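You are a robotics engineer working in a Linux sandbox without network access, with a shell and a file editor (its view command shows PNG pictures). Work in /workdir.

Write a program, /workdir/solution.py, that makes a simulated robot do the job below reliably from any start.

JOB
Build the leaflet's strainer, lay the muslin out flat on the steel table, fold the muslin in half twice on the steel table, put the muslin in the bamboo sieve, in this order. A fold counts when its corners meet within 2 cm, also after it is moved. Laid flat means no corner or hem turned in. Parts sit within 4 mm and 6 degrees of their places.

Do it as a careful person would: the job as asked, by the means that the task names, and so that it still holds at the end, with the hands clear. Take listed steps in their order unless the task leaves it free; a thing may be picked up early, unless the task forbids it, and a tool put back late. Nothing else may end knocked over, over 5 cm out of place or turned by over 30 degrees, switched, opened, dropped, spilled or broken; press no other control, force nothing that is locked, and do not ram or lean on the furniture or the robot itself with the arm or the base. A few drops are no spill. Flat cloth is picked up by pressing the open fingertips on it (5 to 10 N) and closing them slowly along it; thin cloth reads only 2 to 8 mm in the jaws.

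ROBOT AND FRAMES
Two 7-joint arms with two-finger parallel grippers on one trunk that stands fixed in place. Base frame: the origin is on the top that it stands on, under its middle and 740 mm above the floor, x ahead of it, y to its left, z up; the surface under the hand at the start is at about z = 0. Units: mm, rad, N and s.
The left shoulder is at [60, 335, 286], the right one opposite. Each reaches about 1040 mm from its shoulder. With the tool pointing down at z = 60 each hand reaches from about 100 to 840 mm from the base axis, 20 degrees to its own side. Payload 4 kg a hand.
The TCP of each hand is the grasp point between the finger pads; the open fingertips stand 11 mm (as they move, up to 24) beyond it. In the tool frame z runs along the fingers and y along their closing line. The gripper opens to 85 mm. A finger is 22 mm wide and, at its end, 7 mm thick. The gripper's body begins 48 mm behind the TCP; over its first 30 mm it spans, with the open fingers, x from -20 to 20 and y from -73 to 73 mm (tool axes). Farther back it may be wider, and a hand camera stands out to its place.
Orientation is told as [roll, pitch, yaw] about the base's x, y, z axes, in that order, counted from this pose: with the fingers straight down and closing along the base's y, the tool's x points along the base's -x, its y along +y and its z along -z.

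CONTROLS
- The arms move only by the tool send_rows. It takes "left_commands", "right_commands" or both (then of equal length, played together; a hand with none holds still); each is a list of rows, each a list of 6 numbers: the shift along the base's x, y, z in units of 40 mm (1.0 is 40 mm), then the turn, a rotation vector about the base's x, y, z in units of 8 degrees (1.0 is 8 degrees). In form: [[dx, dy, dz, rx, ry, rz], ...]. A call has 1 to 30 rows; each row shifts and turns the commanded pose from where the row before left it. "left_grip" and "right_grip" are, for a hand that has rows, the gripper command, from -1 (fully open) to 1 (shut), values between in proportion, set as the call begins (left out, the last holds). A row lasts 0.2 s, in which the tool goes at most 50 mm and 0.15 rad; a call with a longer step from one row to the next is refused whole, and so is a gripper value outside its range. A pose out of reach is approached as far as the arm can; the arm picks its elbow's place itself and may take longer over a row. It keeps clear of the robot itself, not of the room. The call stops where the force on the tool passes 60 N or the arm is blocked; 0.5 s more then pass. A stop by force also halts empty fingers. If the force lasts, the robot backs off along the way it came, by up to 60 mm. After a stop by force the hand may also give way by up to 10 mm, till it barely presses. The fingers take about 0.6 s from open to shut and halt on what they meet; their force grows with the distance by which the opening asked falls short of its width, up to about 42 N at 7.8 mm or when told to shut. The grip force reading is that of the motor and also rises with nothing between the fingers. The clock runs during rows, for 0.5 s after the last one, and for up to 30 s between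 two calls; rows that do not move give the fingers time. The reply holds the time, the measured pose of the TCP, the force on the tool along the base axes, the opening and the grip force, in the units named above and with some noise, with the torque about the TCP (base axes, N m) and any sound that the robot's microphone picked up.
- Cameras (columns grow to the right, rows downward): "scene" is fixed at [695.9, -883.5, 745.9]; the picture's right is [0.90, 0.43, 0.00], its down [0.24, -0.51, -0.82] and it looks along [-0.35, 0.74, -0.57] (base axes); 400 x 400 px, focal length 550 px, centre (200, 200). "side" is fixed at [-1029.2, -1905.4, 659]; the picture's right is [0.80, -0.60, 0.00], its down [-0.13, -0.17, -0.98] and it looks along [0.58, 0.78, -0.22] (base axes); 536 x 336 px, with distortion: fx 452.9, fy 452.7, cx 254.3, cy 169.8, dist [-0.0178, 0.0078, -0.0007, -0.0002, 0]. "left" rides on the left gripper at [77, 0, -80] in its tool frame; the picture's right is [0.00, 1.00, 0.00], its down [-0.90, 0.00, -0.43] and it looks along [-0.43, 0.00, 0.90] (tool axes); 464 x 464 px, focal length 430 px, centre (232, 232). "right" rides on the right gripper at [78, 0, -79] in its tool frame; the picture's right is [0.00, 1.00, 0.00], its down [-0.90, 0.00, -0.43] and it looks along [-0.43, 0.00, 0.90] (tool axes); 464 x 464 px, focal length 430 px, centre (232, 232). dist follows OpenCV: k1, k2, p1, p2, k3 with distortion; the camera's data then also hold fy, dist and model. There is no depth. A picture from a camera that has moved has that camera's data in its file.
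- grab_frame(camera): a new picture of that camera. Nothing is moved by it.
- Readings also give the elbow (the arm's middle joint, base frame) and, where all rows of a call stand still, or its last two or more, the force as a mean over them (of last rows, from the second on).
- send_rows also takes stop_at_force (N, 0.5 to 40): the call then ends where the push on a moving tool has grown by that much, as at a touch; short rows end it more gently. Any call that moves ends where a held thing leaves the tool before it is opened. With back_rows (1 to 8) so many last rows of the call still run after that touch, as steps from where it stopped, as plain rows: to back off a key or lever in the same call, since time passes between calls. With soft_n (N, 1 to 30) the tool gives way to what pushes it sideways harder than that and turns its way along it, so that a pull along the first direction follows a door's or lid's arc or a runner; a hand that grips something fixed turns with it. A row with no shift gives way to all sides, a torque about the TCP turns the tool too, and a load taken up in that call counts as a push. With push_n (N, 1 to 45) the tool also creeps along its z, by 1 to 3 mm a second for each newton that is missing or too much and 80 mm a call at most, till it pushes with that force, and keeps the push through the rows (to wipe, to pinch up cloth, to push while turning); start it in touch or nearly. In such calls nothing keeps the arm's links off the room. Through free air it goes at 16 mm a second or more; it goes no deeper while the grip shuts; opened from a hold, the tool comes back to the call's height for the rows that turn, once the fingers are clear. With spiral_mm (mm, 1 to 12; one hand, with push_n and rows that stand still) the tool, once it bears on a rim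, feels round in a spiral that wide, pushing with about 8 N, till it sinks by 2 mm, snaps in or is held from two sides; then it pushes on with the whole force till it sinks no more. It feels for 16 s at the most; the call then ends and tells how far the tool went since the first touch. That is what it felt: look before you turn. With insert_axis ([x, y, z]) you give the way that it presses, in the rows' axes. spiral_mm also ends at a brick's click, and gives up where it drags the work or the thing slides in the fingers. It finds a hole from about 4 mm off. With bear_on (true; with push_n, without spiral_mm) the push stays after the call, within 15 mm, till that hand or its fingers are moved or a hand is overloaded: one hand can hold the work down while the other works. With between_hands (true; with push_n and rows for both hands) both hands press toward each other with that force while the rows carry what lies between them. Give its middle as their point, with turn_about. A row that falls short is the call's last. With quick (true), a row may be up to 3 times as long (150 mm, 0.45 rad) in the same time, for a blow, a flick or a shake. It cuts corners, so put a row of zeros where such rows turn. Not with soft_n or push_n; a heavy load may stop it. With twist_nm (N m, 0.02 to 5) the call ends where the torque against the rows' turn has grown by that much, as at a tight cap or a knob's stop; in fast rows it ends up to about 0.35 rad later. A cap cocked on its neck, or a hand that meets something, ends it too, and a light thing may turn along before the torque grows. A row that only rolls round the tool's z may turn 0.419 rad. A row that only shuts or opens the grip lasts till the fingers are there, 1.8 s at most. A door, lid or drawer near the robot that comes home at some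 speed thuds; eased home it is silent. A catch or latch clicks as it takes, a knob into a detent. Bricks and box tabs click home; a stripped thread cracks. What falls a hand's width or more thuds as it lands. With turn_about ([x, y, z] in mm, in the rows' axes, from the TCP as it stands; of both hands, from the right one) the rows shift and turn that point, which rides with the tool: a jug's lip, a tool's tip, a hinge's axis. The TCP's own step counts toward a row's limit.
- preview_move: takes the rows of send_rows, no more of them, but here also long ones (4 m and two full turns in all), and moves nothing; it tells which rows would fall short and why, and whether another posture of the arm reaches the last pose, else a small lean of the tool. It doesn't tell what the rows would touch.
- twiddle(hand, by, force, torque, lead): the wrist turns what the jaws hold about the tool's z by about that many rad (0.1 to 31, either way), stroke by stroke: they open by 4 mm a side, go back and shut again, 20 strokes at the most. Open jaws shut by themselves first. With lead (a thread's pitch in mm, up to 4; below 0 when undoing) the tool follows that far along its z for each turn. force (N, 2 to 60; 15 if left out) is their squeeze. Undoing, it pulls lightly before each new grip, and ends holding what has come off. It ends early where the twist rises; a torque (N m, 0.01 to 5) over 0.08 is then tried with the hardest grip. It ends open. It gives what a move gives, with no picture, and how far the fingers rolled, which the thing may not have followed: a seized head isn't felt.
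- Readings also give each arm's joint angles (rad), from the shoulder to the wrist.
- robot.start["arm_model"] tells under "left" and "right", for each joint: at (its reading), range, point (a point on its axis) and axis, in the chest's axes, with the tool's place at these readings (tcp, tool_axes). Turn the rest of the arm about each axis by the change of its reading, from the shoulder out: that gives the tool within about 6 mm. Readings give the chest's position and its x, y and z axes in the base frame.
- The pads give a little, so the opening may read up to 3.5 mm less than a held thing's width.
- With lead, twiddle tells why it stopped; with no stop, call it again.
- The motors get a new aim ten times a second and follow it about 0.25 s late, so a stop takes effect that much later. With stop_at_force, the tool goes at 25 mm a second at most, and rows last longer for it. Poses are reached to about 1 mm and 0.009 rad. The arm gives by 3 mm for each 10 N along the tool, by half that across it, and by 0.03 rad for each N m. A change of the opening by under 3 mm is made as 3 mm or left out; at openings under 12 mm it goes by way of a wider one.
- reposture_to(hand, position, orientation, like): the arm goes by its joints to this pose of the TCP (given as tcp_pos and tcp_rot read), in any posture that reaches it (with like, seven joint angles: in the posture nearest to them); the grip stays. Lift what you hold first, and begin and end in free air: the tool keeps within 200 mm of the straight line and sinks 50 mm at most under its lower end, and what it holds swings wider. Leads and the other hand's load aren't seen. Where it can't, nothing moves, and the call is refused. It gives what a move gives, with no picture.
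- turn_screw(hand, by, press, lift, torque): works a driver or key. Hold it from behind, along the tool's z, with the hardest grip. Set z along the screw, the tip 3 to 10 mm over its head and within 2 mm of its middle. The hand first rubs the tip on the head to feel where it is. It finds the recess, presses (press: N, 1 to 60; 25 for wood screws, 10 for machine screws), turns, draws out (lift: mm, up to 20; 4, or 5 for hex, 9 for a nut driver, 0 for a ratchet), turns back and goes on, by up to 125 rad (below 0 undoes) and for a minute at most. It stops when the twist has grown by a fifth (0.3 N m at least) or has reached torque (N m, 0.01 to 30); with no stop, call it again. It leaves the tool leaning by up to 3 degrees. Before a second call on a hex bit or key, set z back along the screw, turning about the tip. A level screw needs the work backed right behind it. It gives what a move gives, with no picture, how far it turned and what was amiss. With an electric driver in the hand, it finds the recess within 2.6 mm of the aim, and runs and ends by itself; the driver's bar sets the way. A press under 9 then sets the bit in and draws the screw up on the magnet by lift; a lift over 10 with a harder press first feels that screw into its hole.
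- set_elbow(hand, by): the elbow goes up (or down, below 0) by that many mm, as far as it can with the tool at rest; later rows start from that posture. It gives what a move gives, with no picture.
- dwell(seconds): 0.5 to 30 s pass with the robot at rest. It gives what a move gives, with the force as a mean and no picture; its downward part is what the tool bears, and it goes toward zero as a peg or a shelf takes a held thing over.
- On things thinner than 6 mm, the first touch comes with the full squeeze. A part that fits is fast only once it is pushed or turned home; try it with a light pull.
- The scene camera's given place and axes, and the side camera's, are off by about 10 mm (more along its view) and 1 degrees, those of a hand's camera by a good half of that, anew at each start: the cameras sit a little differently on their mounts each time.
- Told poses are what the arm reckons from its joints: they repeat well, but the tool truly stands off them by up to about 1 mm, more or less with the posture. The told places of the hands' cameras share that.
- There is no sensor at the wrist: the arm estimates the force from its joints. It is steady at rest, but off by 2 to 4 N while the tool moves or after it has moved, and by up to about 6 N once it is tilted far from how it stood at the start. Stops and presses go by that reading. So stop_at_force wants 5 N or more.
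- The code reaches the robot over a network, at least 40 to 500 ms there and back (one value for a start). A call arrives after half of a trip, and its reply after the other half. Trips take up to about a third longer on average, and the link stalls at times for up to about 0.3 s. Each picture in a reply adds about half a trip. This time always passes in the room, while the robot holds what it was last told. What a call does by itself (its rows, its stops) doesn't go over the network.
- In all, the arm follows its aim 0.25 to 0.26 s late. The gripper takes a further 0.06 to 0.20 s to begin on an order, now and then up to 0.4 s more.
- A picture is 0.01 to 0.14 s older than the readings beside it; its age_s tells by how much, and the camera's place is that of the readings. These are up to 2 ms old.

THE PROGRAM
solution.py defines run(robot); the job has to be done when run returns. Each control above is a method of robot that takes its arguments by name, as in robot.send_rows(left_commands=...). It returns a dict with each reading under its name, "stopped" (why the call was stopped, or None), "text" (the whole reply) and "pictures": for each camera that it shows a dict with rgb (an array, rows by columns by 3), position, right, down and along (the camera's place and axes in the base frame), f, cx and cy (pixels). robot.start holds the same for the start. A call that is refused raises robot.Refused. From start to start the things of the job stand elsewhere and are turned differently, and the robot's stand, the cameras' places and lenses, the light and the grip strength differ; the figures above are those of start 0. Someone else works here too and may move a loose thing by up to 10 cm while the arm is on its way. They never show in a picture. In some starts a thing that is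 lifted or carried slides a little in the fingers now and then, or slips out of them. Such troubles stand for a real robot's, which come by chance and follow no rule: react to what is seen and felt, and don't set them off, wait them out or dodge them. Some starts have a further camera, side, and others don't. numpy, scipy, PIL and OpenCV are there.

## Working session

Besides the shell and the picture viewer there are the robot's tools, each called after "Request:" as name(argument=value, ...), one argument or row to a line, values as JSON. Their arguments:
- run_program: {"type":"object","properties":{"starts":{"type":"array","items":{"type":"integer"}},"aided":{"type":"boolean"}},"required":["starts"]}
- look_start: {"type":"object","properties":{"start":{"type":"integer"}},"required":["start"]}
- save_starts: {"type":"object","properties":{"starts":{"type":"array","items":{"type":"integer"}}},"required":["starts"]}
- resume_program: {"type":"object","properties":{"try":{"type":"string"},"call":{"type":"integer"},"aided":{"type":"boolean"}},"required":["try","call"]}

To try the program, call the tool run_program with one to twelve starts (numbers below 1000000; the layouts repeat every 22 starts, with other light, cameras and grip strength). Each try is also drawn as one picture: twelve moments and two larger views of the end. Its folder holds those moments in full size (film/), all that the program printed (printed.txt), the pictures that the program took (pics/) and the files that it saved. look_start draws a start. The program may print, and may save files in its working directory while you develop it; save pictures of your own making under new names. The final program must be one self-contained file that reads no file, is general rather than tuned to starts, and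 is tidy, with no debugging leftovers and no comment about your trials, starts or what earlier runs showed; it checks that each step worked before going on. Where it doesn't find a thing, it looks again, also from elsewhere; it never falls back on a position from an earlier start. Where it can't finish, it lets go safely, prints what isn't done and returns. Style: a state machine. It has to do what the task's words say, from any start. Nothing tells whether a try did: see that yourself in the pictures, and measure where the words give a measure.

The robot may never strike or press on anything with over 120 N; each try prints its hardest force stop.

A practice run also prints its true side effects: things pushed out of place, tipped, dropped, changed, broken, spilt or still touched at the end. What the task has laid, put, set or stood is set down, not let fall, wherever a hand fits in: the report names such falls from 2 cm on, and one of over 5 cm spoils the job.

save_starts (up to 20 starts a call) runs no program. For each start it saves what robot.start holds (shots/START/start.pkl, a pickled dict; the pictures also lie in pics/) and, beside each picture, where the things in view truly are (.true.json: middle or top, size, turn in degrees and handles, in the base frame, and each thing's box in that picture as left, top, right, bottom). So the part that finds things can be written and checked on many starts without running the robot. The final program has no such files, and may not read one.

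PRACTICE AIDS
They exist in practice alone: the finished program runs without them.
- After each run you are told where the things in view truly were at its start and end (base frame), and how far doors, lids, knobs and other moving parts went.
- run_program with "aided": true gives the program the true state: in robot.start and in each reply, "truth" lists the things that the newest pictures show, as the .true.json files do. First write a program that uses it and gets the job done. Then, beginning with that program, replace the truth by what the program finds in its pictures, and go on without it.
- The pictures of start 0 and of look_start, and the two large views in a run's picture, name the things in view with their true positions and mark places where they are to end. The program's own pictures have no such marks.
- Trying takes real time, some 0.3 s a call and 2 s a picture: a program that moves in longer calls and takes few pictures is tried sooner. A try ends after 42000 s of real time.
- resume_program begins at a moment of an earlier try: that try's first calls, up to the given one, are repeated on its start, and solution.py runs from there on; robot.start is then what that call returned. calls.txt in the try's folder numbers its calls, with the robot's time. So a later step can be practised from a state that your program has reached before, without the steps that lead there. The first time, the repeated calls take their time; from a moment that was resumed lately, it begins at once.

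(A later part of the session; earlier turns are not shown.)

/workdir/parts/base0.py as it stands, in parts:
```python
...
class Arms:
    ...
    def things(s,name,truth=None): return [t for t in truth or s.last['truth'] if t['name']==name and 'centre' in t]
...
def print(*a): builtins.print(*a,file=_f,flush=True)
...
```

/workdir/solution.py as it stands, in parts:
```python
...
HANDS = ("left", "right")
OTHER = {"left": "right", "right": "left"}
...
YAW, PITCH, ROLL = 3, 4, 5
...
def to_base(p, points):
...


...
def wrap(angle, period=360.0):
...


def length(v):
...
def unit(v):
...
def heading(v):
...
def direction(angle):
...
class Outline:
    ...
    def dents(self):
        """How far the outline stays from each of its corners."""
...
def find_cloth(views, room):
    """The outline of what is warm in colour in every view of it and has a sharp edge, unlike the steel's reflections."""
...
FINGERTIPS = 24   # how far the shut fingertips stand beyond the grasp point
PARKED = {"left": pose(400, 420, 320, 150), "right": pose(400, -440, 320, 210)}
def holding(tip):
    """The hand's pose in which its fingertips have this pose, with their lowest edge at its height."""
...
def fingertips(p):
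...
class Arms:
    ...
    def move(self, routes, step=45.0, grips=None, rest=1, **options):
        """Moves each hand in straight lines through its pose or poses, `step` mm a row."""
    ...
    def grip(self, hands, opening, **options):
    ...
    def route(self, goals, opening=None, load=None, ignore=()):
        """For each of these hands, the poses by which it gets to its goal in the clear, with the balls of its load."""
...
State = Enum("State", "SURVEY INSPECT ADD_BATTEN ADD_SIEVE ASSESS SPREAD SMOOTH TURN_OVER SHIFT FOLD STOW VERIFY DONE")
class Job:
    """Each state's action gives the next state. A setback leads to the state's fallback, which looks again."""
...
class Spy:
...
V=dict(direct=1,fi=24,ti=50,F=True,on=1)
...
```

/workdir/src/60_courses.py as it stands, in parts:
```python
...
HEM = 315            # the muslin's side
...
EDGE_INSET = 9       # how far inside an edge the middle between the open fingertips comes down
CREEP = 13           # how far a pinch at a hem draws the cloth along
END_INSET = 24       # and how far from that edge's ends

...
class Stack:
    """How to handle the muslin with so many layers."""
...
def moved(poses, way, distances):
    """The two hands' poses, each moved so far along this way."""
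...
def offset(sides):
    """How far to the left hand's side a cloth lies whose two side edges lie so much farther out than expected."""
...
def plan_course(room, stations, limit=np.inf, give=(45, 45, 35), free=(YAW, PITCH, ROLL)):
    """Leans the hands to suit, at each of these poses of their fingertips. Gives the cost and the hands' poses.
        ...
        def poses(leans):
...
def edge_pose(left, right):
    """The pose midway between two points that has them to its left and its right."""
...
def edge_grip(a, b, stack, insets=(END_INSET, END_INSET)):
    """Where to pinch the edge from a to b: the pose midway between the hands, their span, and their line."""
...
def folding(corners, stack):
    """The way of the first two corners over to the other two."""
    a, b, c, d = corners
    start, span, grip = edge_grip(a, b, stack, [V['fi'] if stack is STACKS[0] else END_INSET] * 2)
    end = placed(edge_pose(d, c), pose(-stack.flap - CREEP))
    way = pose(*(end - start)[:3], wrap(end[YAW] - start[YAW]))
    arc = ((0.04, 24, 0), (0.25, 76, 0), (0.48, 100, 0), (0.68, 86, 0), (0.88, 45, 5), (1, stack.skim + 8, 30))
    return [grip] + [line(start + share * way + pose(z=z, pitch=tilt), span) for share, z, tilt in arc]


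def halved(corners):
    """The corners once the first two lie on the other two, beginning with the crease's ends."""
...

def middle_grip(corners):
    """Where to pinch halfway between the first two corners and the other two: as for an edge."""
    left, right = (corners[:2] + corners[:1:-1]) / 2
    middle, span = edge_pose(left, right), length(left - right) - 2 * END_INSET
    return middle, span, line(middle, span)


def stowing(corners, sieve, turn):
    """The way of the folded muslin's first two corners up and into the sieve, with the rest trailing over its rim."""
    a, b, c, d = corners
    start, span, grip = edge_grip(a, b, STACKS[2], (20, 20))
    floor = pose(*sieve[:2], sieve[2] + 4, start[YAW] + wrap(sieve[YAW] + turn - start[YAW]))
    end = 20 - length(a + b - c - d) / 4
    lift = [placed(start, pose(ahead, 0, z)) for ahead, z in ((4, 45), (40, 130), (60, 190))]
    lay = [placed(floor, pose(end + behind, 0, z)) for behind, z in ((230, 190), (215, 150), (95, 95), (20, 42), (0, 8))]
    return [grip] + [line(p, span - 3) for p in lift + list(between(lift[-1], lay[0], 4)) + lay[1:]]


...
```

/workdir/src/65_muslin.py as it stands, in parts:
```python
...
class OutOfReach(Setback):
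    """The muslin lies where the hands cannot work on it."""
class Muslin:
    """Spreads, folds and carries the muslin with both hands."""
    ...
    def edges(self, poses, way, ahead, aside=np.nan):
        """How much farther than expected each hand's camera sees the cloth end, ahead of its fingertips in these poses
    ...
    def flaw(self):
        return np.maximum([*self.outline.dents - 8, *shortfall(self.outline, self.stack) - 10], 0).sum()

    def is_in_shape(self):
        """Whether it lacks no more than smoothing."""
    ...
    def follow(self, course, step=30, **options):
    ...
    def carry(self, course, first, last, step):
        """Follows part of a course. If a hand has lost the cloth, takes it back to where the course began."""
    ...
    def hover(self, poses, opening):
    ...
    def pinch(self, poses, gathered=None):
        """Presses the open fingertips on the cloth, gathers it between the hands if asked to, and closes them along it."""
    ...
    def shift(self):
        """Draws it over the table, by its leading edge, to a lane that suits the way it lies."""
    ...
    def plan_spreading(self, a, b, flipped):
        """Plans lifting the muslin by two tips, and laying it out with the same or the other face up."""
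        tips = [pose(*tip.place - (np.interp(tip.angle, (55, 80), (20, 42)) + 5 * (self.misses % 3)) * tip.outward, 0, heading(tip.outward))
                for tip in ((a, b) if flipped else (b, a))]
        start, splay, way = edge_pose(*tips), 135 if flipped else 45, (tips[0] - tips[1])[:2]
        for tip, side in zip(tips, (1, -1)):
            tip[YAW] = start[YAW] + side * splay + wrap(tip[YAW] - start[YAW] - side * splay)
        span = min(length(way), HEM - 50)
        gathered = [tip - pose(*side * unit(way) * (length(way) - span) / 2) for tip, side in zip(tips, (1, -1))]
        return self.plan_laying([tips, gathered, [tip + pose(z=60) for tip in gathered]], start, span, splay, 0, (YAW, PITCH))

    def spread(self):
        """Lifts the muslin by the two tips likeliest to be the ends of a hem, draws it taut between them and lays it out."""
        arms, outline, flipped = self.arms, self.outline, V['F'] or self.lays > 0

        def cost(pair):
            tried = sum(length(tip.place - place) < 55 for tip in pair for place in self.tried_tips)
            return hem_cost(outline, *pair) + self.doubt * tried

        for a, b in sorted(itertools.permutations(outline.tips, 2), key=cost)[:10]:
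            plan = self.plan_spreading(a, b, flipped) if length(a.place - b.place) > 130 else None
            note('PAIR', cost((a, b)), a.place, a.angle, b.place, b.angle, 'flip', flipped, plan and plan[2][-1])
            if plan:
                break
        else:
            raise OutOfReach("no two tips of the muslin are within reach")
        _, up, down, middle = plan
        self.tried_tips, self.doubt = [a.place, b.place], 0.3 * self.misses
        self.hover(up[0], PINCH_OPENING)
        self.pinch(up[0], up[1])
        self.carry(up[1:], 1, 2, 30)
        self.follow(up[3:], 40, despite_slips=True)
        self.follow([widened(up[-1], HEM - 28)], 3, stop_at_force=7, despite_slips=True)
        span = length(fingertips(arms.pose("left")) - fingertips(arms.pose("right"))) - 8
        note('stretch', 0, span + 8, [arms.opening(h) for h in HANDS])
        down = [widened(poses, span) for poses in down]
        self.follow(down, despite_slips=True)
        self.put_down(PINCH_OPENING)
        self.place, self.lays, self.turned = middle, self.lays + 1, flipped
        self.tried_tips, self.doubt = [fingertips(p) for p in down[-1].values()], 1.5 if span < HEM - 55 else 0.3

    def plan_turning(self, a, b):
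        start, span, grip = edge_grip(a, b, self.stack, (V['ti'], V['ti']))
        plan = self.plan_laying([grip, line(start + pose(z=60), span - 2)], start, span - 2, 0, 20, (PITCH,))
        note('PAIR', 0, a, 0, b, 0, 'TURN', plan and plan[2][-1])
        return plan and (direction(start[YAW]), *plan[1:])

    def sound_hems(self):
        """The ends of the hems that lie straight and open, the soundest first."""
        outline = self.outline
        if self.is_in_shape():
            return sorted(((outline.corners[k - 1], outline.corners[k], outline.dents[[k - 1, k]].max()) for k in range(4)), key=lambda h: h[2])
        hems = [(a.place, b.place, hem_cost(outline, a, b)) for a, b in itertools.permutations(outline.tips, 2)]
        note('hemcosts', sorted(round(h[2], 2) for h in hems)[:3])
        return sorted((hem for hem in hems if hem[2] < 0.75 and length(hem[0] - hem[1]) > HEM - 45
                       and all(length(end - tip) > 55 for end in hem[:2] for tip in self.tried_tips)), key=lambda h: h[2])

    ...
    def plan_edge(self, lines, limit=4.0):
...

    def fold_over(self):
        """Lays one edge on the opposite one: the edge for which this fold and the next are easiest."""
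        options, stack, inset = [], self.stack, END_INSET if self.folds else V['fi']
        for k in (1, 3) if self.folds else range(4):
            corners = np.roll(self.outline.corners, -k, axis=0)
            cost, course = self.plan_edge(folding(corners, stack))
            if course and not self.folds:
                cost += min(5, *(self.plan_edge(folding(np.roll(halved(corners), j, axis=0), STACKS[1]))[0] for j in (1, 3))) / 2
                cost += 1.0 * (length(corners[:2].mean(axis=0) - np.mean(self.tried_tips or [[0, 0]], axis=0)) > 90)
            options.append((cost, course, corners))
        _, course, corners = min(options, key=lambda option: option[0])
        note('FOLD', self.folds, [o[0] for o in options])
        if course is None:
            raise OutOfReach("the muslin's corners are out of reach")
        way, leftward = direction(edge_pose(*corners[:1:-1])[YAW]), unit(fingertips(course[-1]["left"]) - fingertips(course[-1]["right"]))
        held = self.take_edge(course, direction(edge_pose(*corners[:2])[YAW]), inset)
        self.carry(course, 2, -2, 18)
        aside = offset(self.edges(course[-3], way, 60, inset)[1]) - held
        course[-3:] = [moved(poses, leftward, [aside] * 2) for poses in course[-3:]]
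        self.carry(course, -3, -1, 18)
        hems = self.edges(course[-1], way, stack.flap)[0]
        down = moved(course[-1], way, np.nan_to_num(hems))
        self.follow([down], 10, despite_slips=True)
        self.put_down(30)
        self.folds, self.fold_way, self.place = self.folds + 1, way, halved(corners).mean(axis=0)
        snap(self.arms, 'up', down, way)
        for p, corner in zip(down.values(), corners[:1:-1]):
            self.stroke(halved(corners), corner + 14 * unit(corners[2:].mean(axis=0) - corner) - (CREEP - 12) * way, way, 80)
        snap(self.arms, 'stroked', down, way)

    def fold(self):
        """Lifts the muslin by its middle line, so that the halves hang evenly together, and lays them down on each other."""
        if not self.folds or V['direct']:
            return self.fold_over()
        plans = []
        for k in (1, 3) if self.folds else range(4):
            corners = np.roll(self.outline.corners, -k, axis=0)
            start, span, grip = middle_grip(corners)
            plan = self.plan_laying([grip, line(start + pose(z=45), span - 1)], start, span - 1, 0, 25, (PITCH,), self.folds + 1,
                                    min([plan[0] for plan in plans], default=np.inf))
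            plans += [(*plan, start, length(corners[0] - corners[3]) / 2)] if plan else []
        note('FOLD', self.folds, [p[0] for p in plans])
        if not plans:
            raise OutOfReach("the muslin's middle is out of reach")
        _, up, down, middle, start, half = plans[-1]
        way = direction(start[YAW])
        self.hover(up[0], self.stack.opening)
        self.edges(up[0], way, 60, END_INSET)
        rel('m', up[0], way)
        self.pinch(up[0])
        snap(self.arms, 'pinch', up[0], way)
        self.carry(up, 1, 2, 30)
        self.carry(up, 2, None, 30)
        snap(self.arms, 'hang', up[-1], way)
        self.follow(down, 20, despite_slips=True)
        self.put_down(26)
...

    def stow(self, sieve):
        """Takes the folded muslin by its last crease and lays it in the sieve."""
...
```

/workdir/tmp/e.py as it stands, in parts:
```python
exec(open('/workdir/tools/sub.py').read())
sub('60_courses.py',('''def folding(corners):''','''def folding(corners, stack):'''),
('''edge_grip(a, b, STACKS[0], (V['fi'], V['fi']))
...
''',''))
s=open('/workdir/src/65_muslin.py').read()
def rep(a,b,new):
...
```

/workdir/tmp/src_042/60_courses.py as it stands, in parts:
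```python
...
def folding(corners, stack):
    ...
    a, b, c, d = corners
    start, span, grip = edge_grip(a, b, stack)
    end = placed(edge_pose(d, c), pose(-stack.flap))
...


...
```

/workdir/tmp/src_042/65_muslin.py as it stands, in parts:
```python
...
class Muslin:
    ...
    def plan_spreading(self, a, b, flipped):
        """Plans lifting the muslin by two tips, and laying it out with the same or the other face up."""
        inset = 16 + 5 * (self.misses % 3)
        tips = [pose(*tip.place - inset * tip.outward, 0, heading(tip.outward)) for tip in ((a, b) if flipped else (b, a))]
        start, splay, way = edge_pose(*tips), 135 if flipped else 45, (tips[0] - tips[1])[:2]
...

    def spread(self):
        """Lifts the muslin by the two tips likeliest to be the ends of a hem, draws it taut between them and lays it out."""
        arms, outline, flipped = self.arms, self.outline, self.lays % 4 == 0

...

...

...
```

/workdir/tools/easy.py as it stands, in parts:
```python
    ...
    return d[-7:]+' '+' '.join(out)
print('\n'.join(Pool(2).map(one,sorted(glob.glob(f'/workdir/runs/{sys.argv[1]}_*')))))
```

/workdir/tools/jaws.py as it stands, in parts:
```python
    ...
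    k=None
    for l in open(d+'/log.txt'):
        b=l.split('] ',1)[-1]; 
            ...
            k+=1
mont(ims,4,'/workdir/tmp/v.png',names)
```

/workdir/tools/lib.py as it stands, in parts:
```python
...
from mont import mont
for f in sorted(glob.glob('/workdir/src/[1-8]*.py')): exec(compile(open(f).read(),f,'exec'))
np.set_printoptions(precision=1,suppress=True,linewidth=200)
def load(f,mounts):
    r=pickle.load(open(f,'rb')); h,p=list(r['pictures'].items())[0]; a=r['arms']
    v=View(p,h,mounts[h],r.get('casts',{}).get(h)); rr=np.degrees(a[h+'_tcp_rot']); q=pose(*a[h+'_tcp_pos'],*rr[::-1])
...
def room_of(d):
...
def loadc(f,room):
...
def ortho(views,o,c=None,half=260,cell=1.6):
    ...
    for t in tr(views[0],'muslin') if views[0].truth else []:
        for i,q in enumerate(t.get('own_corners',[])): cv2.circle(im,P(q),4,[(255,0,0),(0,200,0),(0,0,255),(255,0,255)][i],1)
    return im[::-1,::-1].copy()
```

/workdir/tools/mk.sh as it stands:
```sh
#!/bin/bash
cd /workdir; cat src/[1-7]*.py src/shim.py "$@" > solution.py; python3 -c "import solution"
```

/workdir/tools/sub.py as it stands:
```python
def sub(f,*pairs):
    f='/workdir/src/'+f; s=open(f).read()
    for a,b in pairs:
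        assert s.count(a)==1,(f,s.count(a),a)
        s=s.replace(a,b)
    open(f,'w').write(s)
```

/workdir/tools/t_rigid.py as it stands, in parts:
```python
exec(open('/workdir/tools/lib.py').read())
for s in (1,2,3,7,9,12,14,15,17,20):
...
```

```bash
cd /workdir && cp -r src tmp/src_046 && python3 - <<'E'
exec(open('/workdir/tools/sub.py').read())
s=open('src/65_muslin.py').read()
a=s.index('    def fold(self):\n        """Lifts the muslin by its middle'); b=s.index('    def stow(self')
open('src/65_muslin.py','w').write(s[:a]+s[b:])
sub('65_muslin.py',
('''        tips = [pose(*tip.place - (np.interp(tip.angle, (55, 80), (20, 42)) + 5 * (self.misses % 3)) * tip.outward, 0, heading(tip.outward))
                for tip in ((a, b) if flipped else (b, a))]''','''        inset = 16 + 5 * (self.misses % 3)
        tips = [pose(*tip.place - inset * tip.outward, 0, heading(tip.outward)) for tip in ((a, b) if flipped else (b, a))]'''),
("V['F'] or self.lays > 0","self.lays % 4 == 0"),
("self.stack, (V['ti'], V['ti']))","self.stack)"),
("hem[2] < 0.75","hem[2] < 0.9"),
("def fold_over(self)","def fold(self)"),
("END_INSET if self.folds else V['fi']","END_INSET"))
s=open('src/60_courses.py').read()
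a=s.index('def middle_grip'); b=s.index('def stowing')
open('src/60_courses.py','w').write(s[:a]+s[b:])
sub('60_courses.py',("edge_grip(a, b, stack, [V['fi'] if stack is STACKS[0] else END_INSET] * 2)","edge_grip(a, b, stack)"))
E
cat > tmp/rig1.py <<'E'

RNG=None
def rel(name,poses,way):
    T=[t['own_corners'] for t in Spy.truth if t['name']=='muslin']
    if not T: return
    C=np.array(T[0]); out=[]
    for h,p in poses.items():
        f=fingertips(p); o=unit(f-fingertips(poses[OTHER[h]])); z=to_base(p,[0,0,-FINGERTIPS])[2] if name=='j' else 0
        out+=[f"{h[0]}{i}({(q[:2]-f)@way:.0f},{(q[:2]-f)@o:.0f},{q[2]-z:.0f})" for i,q in enumerate(C) if length(q[:2]-f)<75]
    note('rel',name,*out)
def film(arms,name,poses,way,pics=True):
    if pics:
        for h in HANDS: arms.look(h)
    else: arms.robot.grab_frame(camera='scene')
    rel(name,poses,way)
def upright(p,shift,z,roll=0):
    return holding(pose(*fingertips(p)+shift,z,p[YAW],p[PITCH],roll*p[ROLL]))
def take_edge(self,course,inward,inset=np.nan):
    arms=self.arms; bite=V['bite']+4*self.folds; opening=bite+9
    self.hover(course[0],opening)
    hems,sides=self.edges(course[0],inward,-EDGE_INSET,inset)
    course[0]=moved(course[0],-inward,np.nan_to_num(hems)+EDGE_INSET-(bite-opening/2))
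    rel('b',course[0],inward)
    self.pinch(course[0])
    self.carry(course,1,2,30)
    film(arms,'j',{h:arms.pose(h) for h in HANDS},inward)
    return offset(sides)
def release(self,down,way):
    arms,skim=self.arms,STACKS[self.folds].skim
    if V['rel']==0:
        arms.grip(HANDS,30)
        self.follow([{h:upright(p,14*way,z) for h,p in down.items()} for z in (30,)],15)
    else:
        arms.grip(HANDS,24)
        path=((10,0),(50,0)) if V['rel']==1 else ((6,0),(12,0),(25,6),(38,1),(50,0))
        self.follow([{h:upright(p,a*way,skim+z) for h,p in down.items()} for a,z in path],6)
        self.follow([{h:upright(p,a*way,30) for h,p in down.items()} for a in (50,14)],20)
    self.misses,self.flaws=0,[]
    film(arms,'u',down,way)
def iron(self,down,way):
    arms,skim=self.arms,STACKS[self.folds].skim
    tips={h:fingertips(p)+V['ahead']*way for h,p in down.items()}; mid=np.mean(list(tips.values()),axis=0); half=length(tips['left']-mid)
    for inner in (20,35,50,65,80,95):
        st=[{h:pose(*mid+unit(tips[h]-mid)*r,0,down[h][YAW]+wrap(heading(way)+90-down[h][YAW],180)) for h in HANDS} for r in (inner,half+42)]
        cost,course=plan_course(self.room,st,1.2,give=(20,40,15),free=(PITCH,))
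        if course: break
    else: return note('NOIRON')
    note('iron',inner,cost,[course[0][h][PITCH] for h in HANDS])
    arms.move({h:p+pose(z=30) for h,p in course[0].items()},grips={h:0 for h in HANDS},step=30)
    arms.move({h:p+pose(z=skim) for h,p in course[0].items()},step=15)
    if V['press']:
        arms.shift(HANDS,(0,0,0),rest=2,push_n=4)
        arms.move({h:arms.pose(h)+course[1][h]-course[0][h] for h in HANDS},step=8,push_n=4)
    else: arms.move({h:p+pose(z=skim) for h,p in course[1].items()},step=8)
    arms.shift(HANDS,(0,0,30),step=15,grips={h:24 for h in HANDS})
    self.follow([{h:upright(p,14*way,30) for h,p in down.items()}],30)
    film(arms,'s',down,way)
def vary(real=False):
    V.update(bite=26 if real else int(RNG.choice([18,26,33])),rel=int(RNG.integers(3)),ahead=int(RNG.choice([8,18])),press=int(RNG.integers(2))); note('VAR',*[f'{k}={V[k]}' for k in ('bite','rel','ahead','press')])
def turn_over(self):
    hems=self.sound_hems()
    if self.is_in_shape() and RNG.random()<.6: hems=sorted(hems,key=lambda h:(h[2]>14,-length((h[0]+h[1])/2-np.mean(self.tried_tips,axis=0))))
    plan=next(filter(None,(self.plan_turning(a,b) for a,b,_ in hems)),None)
    if plan is None:
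        if not self.is_in_shape(): return self.spread()
        raise OutOfReach("no hem")
    inward,up,down,middle=plan
    vary(not self.is_in_shape())
    take_edge(self,up,inward)
    self.follow(up[2:],40,despite_slips=True)
    self.follow(down,despite_slips=True)
    self.place,self.lays,self.turned=middle,self.lays+1,True
    self.tried_tips=[fingertips(p) for p in down[-1].values()]
    way=unit(np.mean(self.tried_tips,axis=0)-middle)
    release(self,down[-1],way); iron(self,down[-1],way); V['n']=V.get('n',0)+1
    self.arms.shift(HANDS,(0,0,50))
def fold(self):
    options,stack=[],self.stack
    for k in (1,3) if self.folds else range(4):
        corners=np.roll(self.outline.corners,-k,axis=0)
        cost,course=self.plan_edge(folding(corners,stack))
        if course and not self.folds:
            cost+=min(5,*(self.plan_edge(folding(np.roll(halved(corners),j,axis=0),STACKS[1]))[0] for j in (1,3)))/2
        options.append((cost,course,corners))
    _,course,corners=min(options,key=lambda o:o[0]); note('FOLD',self.folds,[o[0] for o in options])
    if course is None: raise OutOfReach("corners")
    way,leftward=direction(edge_pose(*corners[:1:-1])[YAW]),unit(fingertips(course[-1]["left"])-fingertips(course[-1]["right"]))
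    vary(True)
    held=take_edge(self,course,direction(edge_pose(*corners[:2])[YAW]),END_INSET)
    self.carry(course,2,-2,18)
    aside=offset(self.edges(course[-3],way,60,END_INSET)[1])-held
    course[-3:]=[moved(poses,leftward,[aside]*2) for poses in course[-3:]]
    self.carry(course,-3,-1,18)
    down=moved(course[-1],way,np.nan_to_num(self.edges(course[-1],way,stack.flap)[0]))
    self.follow([down],10,despite_slips=True)
    self.folds,self.fold_way,self.place=self.folds+1,way,halved(corners).mean(axis=0)
    release(self,down,way); iron(self,down,way); self.arms.shift(HANDS,(0,0,50))
Muslin.turn_over,Muslin.fold=turn_over,fold
STACKS=(Stack((HEM,HEM),34,2,2.5,20),Stack((HEM,152),40,3,4.5,22),Stack((158,155),41,4,8,0))
def assess(self):
    m=self.muslin; m.look()
    if m.folds==2: return State.DONE
    if m.folds: return State.FOLD
    if m.is_in_shape():
        if m.outline.dents.max()>16 and not m.flaws: return State.SMOOTH
        return State.FOLD if V.get('n',0)>=5 else State.TURN_OVER
    return State.TURN_OVER if m.cover>0.5 and m.sound_hems() else State.SPREAD
Job.assess=assess
def run(robot):
  global RNG
  try:
    RNG=np.random.default_rng(int(np.sum(robot.start['pictures']['scene']['rgb'][::50,::50])))
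    job=Job(Spy(robot)); a,f,n=job.states[State.ASSESS]; job.states[State.ASSESS]=(a,f,13); job.run()
  except Exception as e: note(traceback.format_exc()); print('EXC',e)
E
cat > tools/t_rig.py <<'E'
# dry run of solution.py's muslin actions on logged pictures, with arms that just arrive
import sys,os,glob,time,pickle
os.chdir('/workdir/tmp')
src=open('/workdir/tools/lib.py').read().replace("for f in sorted(glob.glob('/workdir/src/[1-8]*.py'))","for f in ['/workdir/solution.py']")
exec(src)
def note(*a): print(*[round(float(x),2) if isinstance(x,(float,np.floating)) else re.sub(r'np.float64|\n','',str(x))[:60] for x in a])
RNG=np.random.default_rng(int(sys.argv[3]) if len(sys.argv)>3 else 0)
d=glob.glob(f'/workdir/runs/{sys.argv[1]}')[0]; room=room_of(d)
class FR:
    def grab_frame(s,**k): pass
class FA(Arms):
    def __init__(s): s.room=room; s.P=dict(PARKED); s.readings={'stopped':None}; s.robot=FR(); s.rows=0
    def pose(s,h): return s.P[h].copy()
    def opening(s,h): return 2
    def force(s,h): return np.zeros(3)
    def play(s,paths,*a,**k): s.P.update({h:p[-1] for h,p in paths.items()}); s.rows+=max(map(len,paths.values()))+4
    def travel(s,goals,opening=None): s.move(s.route(goals,opening))
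    def look(s,h): return VS[h=='right']
L=[l for l in open(d+'/log.txt') if ' LOOK ' in l]; files=sorted(glob.glob(d+'/p*.pkl')); M=Muslin(FA(),room)
for a in sys.argv[2].split(','):
    j,f,act=a.split(':'); l=L[int(j)]; n=int(l[1:].split()[0]); k=int(l.split('LOOK ')[1].split()[0])
    VS=[loadc(x,room) for x in [x for x in files if int(x.split('/p')[-1][:-4])<=n][-k:]]
    M.outline=find_cloth(VS,room); M.place=M.outline.middle; M.folds=int(f); M.misses=1; t=time.time(); M.arms.rows=0
    getattr(M,act)(*[room.things[2]]*(act=='stow')); print('--',act,'cpu',round(time.time()-t),'robot',M.arms.rows//5)
E
tools/mk.sh tmp/rig1.py && grep " LOOK " runs/042_start56/log.txt | cut -c1-40 && python3 tools/t_rig.py 042_start56 1:0:turn_over,3:0:turn_over,3:0:fold,4:1:fold
```

```text
[120 t264 r272] LOOK 2 0.25 [320.8 571.7
[135 t305 r396] LOOK 2 0.67 [346.3 269.5
[149 t334 r463] LOOK 2 0.98 [314.7 308.7
[162 t368 r530] LOOK 2 0.98 [314.1 308.5
[186 t422 r664] LOOK 2 0.5 [317.2 155.5 
[216 t489 r871] LOOK 2 0.25 [157.7 157.2
[230 t524 r976] LOOK 2 0.25 [157.6 157. 
[241 t552 r1020] LOOK 2 0.25 [158.2 156.
[250 t574 r1054] LOOK 2 0.25 [159.3 157.
[258 t592 r1096] LOOK 2 0.25 [157.6 158.
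hemcosts [(0.75), (2.08), (3.04)]
PAIR 0 [256.7  13. ] 0 [499.7 204.1] 0 TURN {'right': array([151.2, 145.8,  32.3, 363. ,   6. , -20. ]),
VAR bite=26 rel=2 ahead=18 press=1
hems [6.  nan 7.2 nan]
pinched [2, 2]
iron 20 0.96 [(-42.0), (-12.0)]
-- turn_over cpu 2 robot 43
PAIR 0 [399.5 -32.9] 0 [548.4 243.8] 0 TURN {'right': array([149.2, 143.1,  33. , 207. , -12. ,  14. ]),
VAR bite=18 rel=0 ahead=8 press=0
hems [0.9 nan 0.1 nan]
pinched [2, 2]
iron 65 0.56 [(36.0), (6.0)]
-- turn_over cpu 1 robot 34
FOLD 0 [(1.4206479789330482), inf, (0.7612621789733649), (2.9443190
VAR bite=26 rel=2 ahead=18 press=1
hems [ 0.8 -1.5  3.   0.6]
pinched [2, 2]
hems [nan 1.2 nan 2.7]
hems [13.8  nan 12.9  nan]
iron 65 0.56 [(36.0), (6.0)]
-- fold cpu 3 robot 36
FOLD 1 [inf, (1.2828643972181217)]
VAR bite=26 rel=1 ahead=18 press=1
hems [ nan -0.9  nan  5.7]
pinched [2, 2]
hems [ nan -0.3  nan  3. ]
hems [11.1  nan 13.2  nan]
NOIRON
-- fold cpu 1 robot 28
```

Request:
run_program(
  starts=[71,72,73,74,75,76,77,78,79,80,81,82],
  aided=true,
)

```text
start 71: the program ran to its end; ended at 1015 s after 422 calls; force stops 0; side effects: none; picture: runs/047_start71/film.png
truly, at the start (base frame, mm): sieve batten middle [433.0, 271.0, 13.0], turned -93.0 degrees; sieve batten middle [573.0, 263.0, 13.0], turned -107.0 degrees; bamboo sieve middle [277.0, 225.0, 21.0], turned 8.0 degrees; muslin middle [345.0, -60.0, 15.0], its own corners [[461.0, -95.0, 3.0], [402.0, -29.0, 1.0], [254.0, -65.0, 1.0], [276.0, -157.0, 1.0]], 25% lying open; steel table top [320.0, -4.0, 0.0], turned 90.0 degrees; bamboo sieve top [277.0, 225.0, 4.0], turned -172.0 degrees; strainer leaflet middle [576.0, -129.0, 133.0], turned -91.0 degrees; light switch rocker middle [735.0, 200.0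, 453.0], turned to 7.0 degrees (shut -7.0, open 7.0); blue syrup pan middle [340.0, -320.0, 38.0], turned 0.0 degrees
truly, at the end (base frame, mm): sieve batten middle [340.0, -376.0, 79.0], turned 0.0 degrees; sieve batten middle [340.0, -266.0, 79.0], turned 180.0 degrees; bamboo sieve middle [341.0, -320.0, 104.0], turned 0.0 degrees; muslin middle [316.0, 210.0, 1.0], its own corners [[363.0, -4.0, 1.0], [500.0, 258.0, 1.0], [275.0, 418.0, 15.0], [136.0, 172.0, 3.0]], 94% lying open; steel table top [320.0, -4.0, 0.0], turned 90.0 degrees; bamboo sieve top [341.0, -320.0, 87.0], turned 180.0 degrees; blue syrup pan middle [340.0, -320.0, 38.0], turned 0.0 degrees; light switch rocker middle [735.0, 200.0, 453.0], turned to 7.0 degrees (shut -7.0, open 7.0); strainer leaflet middle [576.0, -129.0, 133.0], turned -91.0 degrees
truly, parts that move: light switch rocker turns from -7 (shut) to 7 (open) degrees: 7 at the start, 7 to 7 on the way, 7 at the end
FOLD: stopped in row 2 (right hand): the held thing left the tool; the commanded pose is now the measured one
Not done: laying the muslin out flat, folding the muslin twice, putting the muslin in the sieve.

start 72: the program ran to its end; ended at 665 s after 369 calls; force stops 0; side effects: none; picture: runs/047_start72/film.png
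truly, at the start (base frame, mm): sieve batten middle [459.0, 272.0, 13.0], turned -90.0 degrees; sieve batten middle [621.0, 278.0, 13.0], turned -93.0 degrees; bamboo sieve middle [248.0, 205.0, 21.0], turned 9.0 degrees; muslin middle [382.0, -44.0, 13.0], its own corners [[496.0, -64.0, 1.0], [445.0, 15.0, 2.0], [317.0, -115.0, 1.0], [361.0, -145.0, 1.0]], 23% lying open; steel table top [320.0, -4.0, 0.0], turned 90.0 degrees; bamboo sieve top [248.0, 205.0, 4.0], turned -171.0 degrees; strainer leaflet middle [612.0, -137.0, 133.0], turned -88.0 degrees; light switch rocker middle [734.0, 200.0, 453.0], turned to 7.0 degrees (shut -7.0, open 7.0); blue syrup pan middle [340.0, -320.0, 38.0], turned 0.0 degrees
truly, at the end (base frame, mm): sieve batten middle [339.0, -375.0, 79.0], turned 0.0 degrees; sieve batten middle [340.0, -266.0, 79.0], turned -180.0 degrees; bamboo sieve middle [340.0, -319.0, 104.0], turned 0.0 degrees; muslin middle [395.0, 33.0, 10.0], its own corners [[447.0, 79.0, 6.0], [421.0, 35.0, 6.0], [483.0, 67.0, 8.0], [499.0, 1.0, 2.0]], 24% lying open; steel table top [320.0, -4.0, 0.0], turned 90.0 degrees; bamboo sieve top [340.0, -319.0, 87.0], turned -180.0 degrees; blue syrup pan middle [340.0, -320.0, 38.0], turned 0.0 degrees; light switch rocker middle [734.0, 200.0, 453.0], turned to 7.0 degrees (shut -7.0, open 7.0); strainer leaflet middle [617.0, -139.0, 133.0], turned -89.0 degrees
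truly, parts that move: light switch rocker turns from -7 (shut) to 7 (open) degrees: 7 at the start, 7 to 7 on the way, 7 at the end
Done.

start 73: the program ran to its end; ended at 925 s after 388 calls; force stops 0; side effects: none; picture: runs/047_start73/film.png
truly, at the start (base frame, mm): sieve batten middle [473.0, 302.0, 13.0], turned -90.0 degrees; sieve batten middle [592.0, 279.0, 13.0], turned 89.0 degrees; bamboo sieve middle [295.0, 264.0, 21.0], turned 170.0 degrees; muslin middle [302.0, -28.0, 11.0], its own corners [[416.0, -55.0, 1.0], [366.0, 20.0, 2.0], [212.0, -26.0, 1.0], [192.0, -157.0, 1.0]], 30% lying open; steel table top [320.0, -4.0, 0.0], turned 90.0 degrees; bamboo sieve top [295.0, 264.0, 4.0], turned -10.0 degrees; strainer leaflet middle [593.0, -94.0, 133.0], turned -91.0 degrees; blue syrup pan middle [340.0, -320.0, 38.0], turned 0.0 degrees; light switch rocker middle [734.0, 200.0, 453.0], turned to 7.0 degrees (shut -7.0, open 7.0)
truly, at the end (base frame, mm): sieve batten middle [340.0, -376.0, 79.0], turned 0.0 degrees; sieve batten middle [340.0, -266.0, 79.0], turned 0.0 degrees; bamboo sieve middle [340.0, -321.0, 104.0], turned 180.0 degrees; muslin middle [450.0, 177.0, 5.0], its own corners [[502.0, 231.0, 5.0], [508.0, 243.0, 5.0], [533.0, 203.0, 21.0], [538.0, 216.0, 8.0]], 24% lying open; steel table top [320.0, -4.0, 0.0], turned 90.0 degrees; bamboo sieve top [340.0, -321.0, 87.0], turned 180.0 degrees; blue syrup pan middle [340.0, -320.0, 38.0], turned 0.0 degrees; light switch rocker middle [734.0, 200.0, 453.0], turned to 7.0 degrees (shut -7.0, open 7.0)
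truly, parts that move: light switch rocker turns from -7 (shut) to 7 (open) degrees: 7 at the start, 7 to 7 on the way, 7 at the end
ASSESS: the left hand fell short of its place
Done.

start 74: the program ran to its end; ended at 707 s after 471 calls; force stops 0; side effects: none; picture: runs/047_start74/film.png
truly, at the start (base frame, mm): sieve batten middle [455.0, 307.0, 13.0], turned -90.0 degrees; sieve batten middle [605.0, 271.0, 13.0], turned -72.0 degrees; bamboo sieve middle [269.0, 246.0, 21.0], turned 28.0 degrees; muslin middle [327.0, -68.0, 15.0], its own corners [[445.0, -83.0, 1.0], [393.0, -8.0, 1.0], [276.0, -82.0, 4.0], [253.0, -160.0, 1.0]], 24% lying open; steel table top [320.0, -4.0, 0.0], turned 90.0 degrees; bamboo sieve top [269.0, 246.0, 4.0], turned -152.0 degrees; strainer leaflet middle [608.0, -121.0, 133.0], turned -95.0 degrees; light switch rocker middle [735.0, 200.0, 453.0], turned to 7.0 degrees (shut -7.0, open 7.0); blue syrup pan middle [340.0, -320.0, 38.0], turned 0.0 degrees
truly, at the end (base frame, mm): sieve batten middle [553.0, 173.0, 13.0], turned -61.0 degrees; sieve batten middle [605.0, 271.0, 13.0], turned -72.0 degrees; bamboo sieve middle [269.0, 246.0, 21.0], turned 28.0 degrees; muslin middle [240.0, -149.0, 15.0], its own corners [[268.0, -264.0, 1.0], [317.0, -214.0, 2.0], [211.0, -106.0, 3.0], [125.0, -126.0, 1.0]], 24% lying open; steel table top [320.0, -4.0, 0.0], turned 90.0 degrees; bamboo sieve top [269.0, 246.0, 4.0], turned -152.0 degrees; strainer leaflet middle [457.0, -453.0, 133.0], turned -12.0 degrees; blue syrup pan middle [245.0, -603.0, 38.0], turned -12.0 degrees; light switch rocker middle [735.0, 200.0, 453.0], turned to 7.0 degrees (shut -7.0, open 7.0)
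truly, parts that move: light switch rocker turns from -7 (shut) to 7 (open) degrees: 7 at the start, 7 to 7 on the way, 7 at the end
ADD_BATTEN: stopped in row 5 (right hand): the held thing left the tool; the commanded pose is now the measured one
ADD_BATTEN: the pan or the held batten is not where it was
INSPECT: the pan is not where it was
INSPECT: the pan is not where it was
INSPECT: the pan is not where it was
INSPECT: the pan is not where it was
INSPECT: the pan is not where it was
INSPECT: the pan is not where it was
INSPECT: the pan is not where it was
INSPECT: the pan is not where it was
INSPECT: the pan is not where it was
INSPECT: the pan is not where it was
INSPECT: the pan is not where it was
INSPECT: the pan is not where it was
INSPECT: the pan is not where it was
INSPECT: the pan is not where it was
INSPECT: the pan is not where it was
INSPECT: the pan is not where it was
INSPECT: the pan is not where it was
INSPECT: the pan is not where it was
INSPECT: the pan is not where it was
INSPECT: the pan is not where it was
INSPECT: the pan is not where it was
INSPECT: the pan is not where it was
INSPECT: the pan is not where it was
INSPECT: the pan is not where it was
INSPECT: the pan is not where it was
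INSPECT: the pan is not where it was
INSPECT: the pan is not where it was
INSPECT: the pan is not where it was
INSPECT: the pan is not where it was
INSPECT: the pan is not where it was
INSPECT: the pan is not where it was
INSPECT: the pan is not where it was
INSPECT: the pan is not where it was
Not done: building the strainer, laying the muslin out flat, folding the muslin twice, putting the muslin in the sieve.

start 75: the program ran to its end; ended at 629 s after 366 calls; force stops 0; side effects: none; picture: runs/047_start75/film.png
truly, at the start (base frame, mm): sieve batten middle [466.0, 250.0, 13.0], turned -90.0 degrees; sieve batten middle [602.0, 236.0, 13.0], turned 137.0 degrees; bamboo sieve middle [284.0, 208.0, 21.0], turned 72.0 degrees; muslin middle [299.0, -77.0, 16.0], its own corners [[401.0, -110.0, 1.0], [358.0, -21.0, 2.0], [204.0, -40.0, 4.0], [217.0, -161.0, 1.0]], 21% lying open; steel table top [320.0, -55.0, 0.0], turned 90.0 degrees; bamboo sieve top [284.0, 208.0, 4.0], turned -108.0 degrees; strainer leaflet middle [620.0, -114.0, 133.0], turned -93.0 degrees; blue syrup pan middle [340.0, -370.0, 38.0], turned 0.0 degrees; light switch rocker middle [735.0, 150.0, 453.0], turned to 7.0 degrees (shut -7.0, open 7.0)
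truly, at the end (base frame, mm): sieve batten middle [340.0, -425.0, 79.0], turned 0.0 degrees; sieve batten middle [339.0, -315.0, 79.0], turned 180.0 degrees; bamboo sieve middle [338.0, -375.0, 104.0], turned 87.0 degrees; muslin middle [389.0, -155.0, 10.0], its own corners [[484.0, -145.0, 1.0], [293.0, -214.0, 17.0], [487.0, -213.0, 11.0], [426.0, -273.0, 1.0]], 29% lying open; steel table top [320.0, -55.0, 0.0], turned 90.0 degrees; bamboo sieve top [338.0, -375.0, 87.0], turned 177.0 degrees; blue syrup pan middle [340.0, -370.0, 38.0], turned 0.0 degrees; light switch rocker middle [735.0, 150.0, 453.0], turned to 7.0 degrees (shut -7.0, open 7.0)
truly, parts that move: light switch rocker turns from -7 (shut) to 7 (open) degrees: 7 at the start, 7 to 7 on the way, 7 at the end
ADD_BATTEN: stopped in row 4 (left hand): the held thing left the tool; the commanded pose is now the measured one
Done.

start 76: the program ran to its end; ended at 983 s after 401 calls; force stops 0; side effects: none; picture: runs/047_start76/film.png
truly, at the start (base frame, mm): sieve batten middle [448.0, 312.0, 13.0], turned -98.0 degrees; sieve batten middle [594.0, 312.0, 13.0], turned -66.0 degrees; bamboo sieve middle [244.0, 220.0, 21.0], turned 95.0 degrees; muslin middle [380.0, -42.0, 16.0], its own corners [[486.0, -92.0, 1.0], [465.0, 6.0, 2.0], [295.0, -72.0, 1.0], [323.0, -144.0, 1.0]], 24% lying open; steel table top [320.0, -4.0, 0.0], turned 90.0 degrees; bamboo sieve top [244.0, 220.0, 4.0], turned -85.0 degrees; strainer leaflet middle [600.0, -118.0, 133.0], turned -83.0 degrees; light switch rocker middle [734.0, 200.0, 453.0], turned to 7.0 degrees (shut -7.0, open 7.0); blue syrup pan middle [340.0, -320.0, 38.0], turned 0.0 degrees
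truly, at the end (base frame, mm): sieve batten middle [340.0, -374.0, 79.0], turned 0.0 degrees; sieve batten middle [341.0, -265.0, 79.0], turned 0.0 degrees; bamboo sieve middle [341.0, -319.0, 104.0], turned 90.0 degrees; muslin middle [264.0, 184.0, 2.0], its own corners [[247.0, 391.0, 17.0], [50.0, 151.0, 4.0], [300.0, -16.0, 1.0], [481.0, 210.0, 3.0]], 95% lying open; steel table top [320.0, -4.0, 0.0], turned 90.0 degrees; bamboo sieve top [341.0, -319.0, 87.0], turned -180.0 degrees; blue syrup pan middle [340.0, -320.0, 38.0], turned 0.0 degrees; light switch rocker middle [734.0, 200.0, 453.0], turned to 7.0 degrees (shut -7.0, open 7.0); strainer leaflet middle [600.0, -118.0, 133.0], turned -83.0 degrees
truly, parts that move: light switch rocker turns from -7 (shut) to 7 (open) degrees: 7 at the start, 7 to 7 on the way, 7 at the end
SPREAD: stopped in row 3 (left hand): the held thing left the tool; the commanded pose is now the measured one
Not done: laying the muslin out flat, folding the muslin twice, putting the muslin in the sieve.

start 77: the program ran to its end; ended at 595 s after 332 calls; force stops 0; side effects: none; picture: runs/047_start77/film.png
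truly, at the start (base frame, mm): sieve batten middle [460.0, 290.0, 13.0], turned -88.0 degrees; sieve batten middle [575.0, 210.0, 13.0], turned -91.0 degrees; bamboo sieve middle [311.0, 260.0, 21.0], turned 3.0 degrees; muslin middle [349.0, 15.0, 15.0], its own corners [[467.0, -4.0, 4.0], [419.0, 71.0, 1.0], [286.0, -18.0, 1.0], [314.0, -83.0, 3.0]], 24% lying open; steel table top [320.0, -4.0, 0.0], turned 90.0 degrees; bamboo sieve top [311.0, 260.0, 4.0], turned -177.0 degrees; strainer leaflet middle [605.0, -160.0, 133.0], turned -92.0 degrees; blue syrup pan middle [340.0, -320.0, 38.0], turned 0.0 degrees; light switch rocker middle [734.0, 200.0, 453.0], turned to 7.0 degrees (shut -7.0, open 7.0)
truly, at the end (base frame, mm): sieve batten middle [341.0, -265.0, 79.0], turned 0.0 degrees; sieve batten middle [339.0, -375.0, 79.0], turned 0.0 degrees; bamboo sieve middle [340.0, -318.0, 104.0], turned 0.0 degrees; muslin middle [352.0, 312.0, 4.0], its own corners [[296.0, 392.0, 16.0], [312.0, 376.0, 13.0], [296.0, 397.0, 10.0], [304.0, 406.0, 10.0]], 25% lying open; steel table top [320.0, -4.0, 0.0], turned 90.0 degrees; bamboo sieve top [340.0, -318.0, 87.0], turned -180.0 degrees; blue syrup pan middle [340.0, -320.0, 38.0], turned 0.0 degrees; strainer leaflet middle [605.0, -160.0, 133.0], turned -92.0 degrees; light switch rocker middle [734.0, 200.0, 453.0], turned to 7.0 degrees (shut -7.0, open 7.0)
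truly, parts that move: light switch rocker turns from -7 (shut) to 7 (open) degrees: 7 at the start, 7 to 7 on the way, 7 at the end
Done.

start 78: the program ran to its end; ended at 811 s after 424 calls; force stops 0; side effects: none; picture: runs/047_start78/film.png
truly, at the start (base frame, mm): sieve batten middle [495.0, 222.0, 13.0], turned -89.0 degrees; sieve batten middle [628.0, 295.0, 13.0], turned -80.0 degrees; bamboo sieve middle [269.0, 219.0, 21.0], turned -100.0 degrees; muslin middle [258.0, -27.0, 16.0], its own corners [[380.0, 12.0, 2.0], [315.0, 80.0, 2.0], [193.0, -60.0, 1.0], [263.0, -137.0, 1.0]], 27% lying open; bamboo sieve top [269.0, 219.0, 4.0], turned 80.0 degrees; strainer leaflet middle [602.0, -176.0, 133.0], turned -91.0 degrees; light switch rocker middle [734.0, 200.0, 453.0], turned to 7.0 degrees (shut -7.0, open 7.0); blue syrup pan middle [340.0, -320.0, 38.0], turned 0.0 degrees
truly, at the end (base frame, mm): sieve batten middle [340.0, -375.0, 79.0], turned 0.0 degrees; sieve batten middle [341.0, -265.0, 79.0], turned 0.0 degrees; bamboo sieve middle [340.0, -319.0, 104.0], turned -90.0 degrees; muslin middle [532.0, 299.0, 4.0], its own corners [[598.0, 363.0, 1.0], [608.0, 367.0, 1.0], [611.0, 358.0, 27.0], [596.0, 322.0, 27.0]], 26% lying open; steel table top [320.0, -4.0, 0.0], turned 90.0 degrees; bamboo sieve top [340.0, -319.0, 87.0], turned -180.0 degrees; blue syrup pan middle [340.0, -320.0, 38.0], turned 0.0 degrees; strainer leaflet middle [602.0, -176.0, 133.0], turned -91.0 degrees; light switch rocker middle [734.0, 200.0, 453.0], turned to 7.0 degrees (shut -7.0, open 7.0)
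truly, parts that move: light switch rocker turns from -7 (shut) to 7 (open) degrees: 7 at the start, 7 to 7 on the way, 7 at the end
ADD_BATTEN: the batten is not between the fingers
Done.

start 79: the program ran to its end; ended at 1032 s after 473 calls; force stops 0; side effects: none; picture: runs/047_start79/film.png
truly, at the start (base frame, mm): sieve batten middle [452.0, 262.0, 13.0], turned -89.0 degrees; sieve batten middle [556.0, 225.0, 13.0], turned -65.0 degrees; bamboo sieve middle [273.0, 264.0, 21.0], turned 12.0 degrees; muslin middle [288.0, 19.0, 16.0], its own corners [[396.0, 32.0, 4.0], [325.0, 86.0, 1.0], [246.0, -22.0, 12.0], [278.0, -93.0, 1.0]], 23% lying open; steel table top [320.0, -4.0, 0.0], turned 90.0 degrees; bamboo sieve top [273.0, 264.0, 4.0], turned -168.0 degrees; strainer leaflet middle [607.0, -159.0, 133.0], turned -96.0 degrees; blue syrup pan middle [340.0, -320.0, 38.0], turned 0.0 degrees
truly, at the end (base frame, mm): sieve batten middle [341.0, -376.0, 79.0], turned 0.0 degrees; sieve batten middle [340.0, -265.0, 79.0], turned 0.0 degrees; bamboo sieve middle [340.0, -319.0, 104.0], turned 0.0 degrees; muslin middle [349.0, -36.0, 7.0], its own corners [[336.0, -139.0, 4.0], [372.0, -103.0, 2.0], [326.0, 19.0, 25.0], [369.0, -100.0, 19.0]], 25% lying open; steel table top [320.0, -4.0, 0.0], turned 90.0 degrees; bamboo sieve top [340.0, -319.0, 87.0], turned -180.0 degrees; blue syrup pan middle [340.0, -320.0, 38.0], turned 0.0 degrees; strainer leaflet middle [607.0, -159.0, 133.0], turned -96.0 degrees; light switch rocker middle [735.0, 200.0, 453.0], turned to 7.0 degrees (shut -7.0, open 7.0)
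truly, parts that move: light switch rocker turns from -7 (shut) to 7 (open) degrees: 7 at the start, 7 to 7 on the way, 7 at the end
Not done: laying the muslin out flat, folding the muslin twice, putting the muslin in the sieve.

start 80: the program ran to its end; ended at 628 s after 339 calls; force stops 1, the hardest at 63 N; side effects: none; picture: runs/047_start80/film.png
truly, at the start (base frame, mm): sieve batten middle [436.0, 286.0, 13.0], turned -112.0 degrees; sieve batten middle [594.0, 298.0, 13.0], turned 58.0 degrees; bamboo sieve middle [229.0, 214.0, 21.0], turned -89.0 degrees; muslin middle [296.0, -33.0, 15.0], its own corners [[411.0, -34.0, 1.0], [353.0, 38.0, 2.0], [229.0, -60.0, 5.0], [232.0, -128.0, 1.0]], 23% lying open; steel table top [320.0, -4.0, 0.0], turned 90.0 degrees; bamboo sieve top [229.0, 214.0, 4.0], turned 91.0 degrees; strainer leaflet middle [590.0, -178.0, 133.0], turned -91.0 degrees; blue syrup pan middle [340.0, -320.0, 38.0], turned 0.0 degrees; light switch rocker middle [735.0, 200.0, 453.0], turned to 7.0 degrees (shut -7.0, open 7.0)
truly, at the end (base frame, mm): sieve batten middle [340.0, -376.0, 79.0], turned -180.0 degrees; sieve batten middle [341.0, -265.0, 79.0], turned 0.0 degrees; bamboo sieve middle [341.0, -319.0, 104.0], turned -90.0 degrees; muslin middle [378.0, 134.0, 5.0], its own corners [[467.0, 94.0, 9.0], [419.0, 162.0, 7.0], [486.0, 104.0, 10.0], [488.0, 129.0, 1.0]], 26% lying open; steel table top [320.0, -4.0, 0.0], turned 90.0 degrees; bamboo sieve top [341.0, -319.0, 87.0], turned -180.0 degrees; blue syrup pan middle [340.0, -320.0, 38.0], turned 0.0 degrees; strainer leaflet middle [590.0, -178.0, 133.0], turned -91.0 degrees; light switch rocker middle [735.0, 200.0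, 453.0], turned to 7.0 degrees (shut -7.0, open 7.0)
truly, parts that move: light switch rocker turns from -7 (shut) to 7 (open) degrees: 7 at the start, 7 to 7 on the way, 7 at the end
FOLD: stopped in row 11 (left hand): the force on the tool passed its limit at 63 N (the readings are from after the stop); the commanded pose is now the measured one
Done.

start 81: the program ran to its end; ended at 1060 s after 468 calls; force stops 0; side effects: none; picture: runs/047_start81/film.png
truly, at the start (base frame, mm): sieve batten middle [442.0, 260.0, 13.0], turned -86.0 degrees; sieve batten middle [590.0, 158.0, 13.0], turned -50.0 degrees; bamboo sieve middle [269.0, 189.0, 21.0], turned 75.0 degrees; muslin middle [382.0, -80.0, 14.0], its own corners [[494.0, -104.0, 1.0], [461.0, -7.0, 1.0], [313.0, -92.0, 1.0], [300.0, -175.0, 1.0]], 26% lying open; steel table top [320.0, -55.0, 0.0], turned 90.0 degrees; bamboo sieve top [269.0, 189.0, 4.0], turned -105.0 degrees; strainer leaflet middle [609.0, -188.0, 133.0], turned -90.0 degrees; light switch rocker middle [735.0, 150.0, 453.0], turned to 7.0 degrees (shut -7.0, open 7.0); blue syrup pan middle [340.0, -370.0, 38.0], turned 0.0 degrees
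truly, at the end (base frame, mm): sieve batten middle [339.0, -425.0, 79.0], turned 0.0 degrees; sieve batten middle [341.0, -316.0, 79.0], turned 0.0 degrees; bamboo sieve middle [341.0, -370.0, 104.0], turned 90.0 degrees; muslin middle [429.0, 163.0, 5.0], its own corners [[532.0, 181.0, 9.0], [516.0, 190.0, 22.0], [525.0, 199.0, 11.0], [516.0, 187.0, 15.0]], 26% lying open; steel table top [320.0, -55.0, 0.0], turned 90.0 degrees; bamboo sieve top [341.0, -370.0, 87.0], turned 180.0 degrees; blue syrup pan middle [340.0, -370.0, 38.0], turned 0.0 degrees; strainer leaflet middle [609.0, -188.0, 133.0], turned -90.0 degrees; light switch rocker middle [735.0, 150.0, 453.0], turned to 7.0 degrees (shut -7.0, open 7.0)
truly, parts that move: light switch rocker turns from -7 (shut) to 7 (open) degrees: 7 at the start, 7 to 7 on the way, 7 at the end
ADD_BATTEN: the batten is not between the fingers
Done.

start 82: the program ran to its end; ended at 763 s after 425 calls; force stops 0; side effects: none; picture: runs/047_start82/film.png
truly, at the start (base frame, mm): sieve batten middle [442.0, 219.0, 13.0], turned -84.0 degrees; sieve batten middle [590.0, 238.0, 13.0], turned -44.0 degrees; bamboo sieve middle [245.0, 278.0, 21.0], turned 6.0 degrees; muslin middle [298.0, -41.0, 14.0], its own corners [[413.0, -60.0, 3.0], [362.0, 12.0, 2.0], [226.0, -43.0, 1.0], [212.0, -122.0, 1.0]], 23% lying open; steel table top [320.0, -4.0, 0.0], turned 90.0 degrees; bamboo sieve top [245.0, 278.0, 4.0], turned -174.0 degrees; light switch rocker middle [734.0, 200.0, 453.0], turned to 7.0 degrees (shut -7.0, open 7.0); strainer leaflet middle [613.0, -194.0, 133.0], turned -93.0 degrees; blue syrup pan middle [340.0, -320.0, 38.0], turned 0.0 degrees
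truly, at the end (base frame, mm): sieve batten middle [340.0, -375.0, 79.0], turned 0.0 degrees; sieve batten middle [341.0, -266.0, 79.0], turned 0.0 degrees; bamboo sieve middle [341.0, -320.0, 104.0], turned 0.0 degrees; muslin middle [521.0, 190.0, 4.0], its own corners [[626.0, 183.0, 1.0], [615.0, 188.0, 8.0], [623.0, 199.0, 25.0], [609.0, 195.0, 16.0]], 26% lying open; steel table top [320.0, -4.0, 0.0], turned 90.0 degrees; bamboo sieve top [341.0, -320.0, 87.0], turned 180.0 degrees; blue syrup pan middle [340.0, -320.0, 38.0], turned 0.0 degrees; strainer leaflet middle [613.0, -194.0, 133.0], turned -93.0 degrees; light switch rocker middle [734.0, 200.0, 453.0], turned to 7.0 degrees (shut -7.0, open 7.0)
truly, parts that move: light switch rocker turns from -7 (shut) to 7 (open) degrees: 7 at the start, 7 to 7 on the way, 7 at the end
TURN_OVER: stopped in row 16 (right hand): the arm was blocked; the commanded pose is now the measured one
TURN_OVER: stopped in row 4 (right hand): the arm was blocked; the commanded pose is now the measured one
Done.
```

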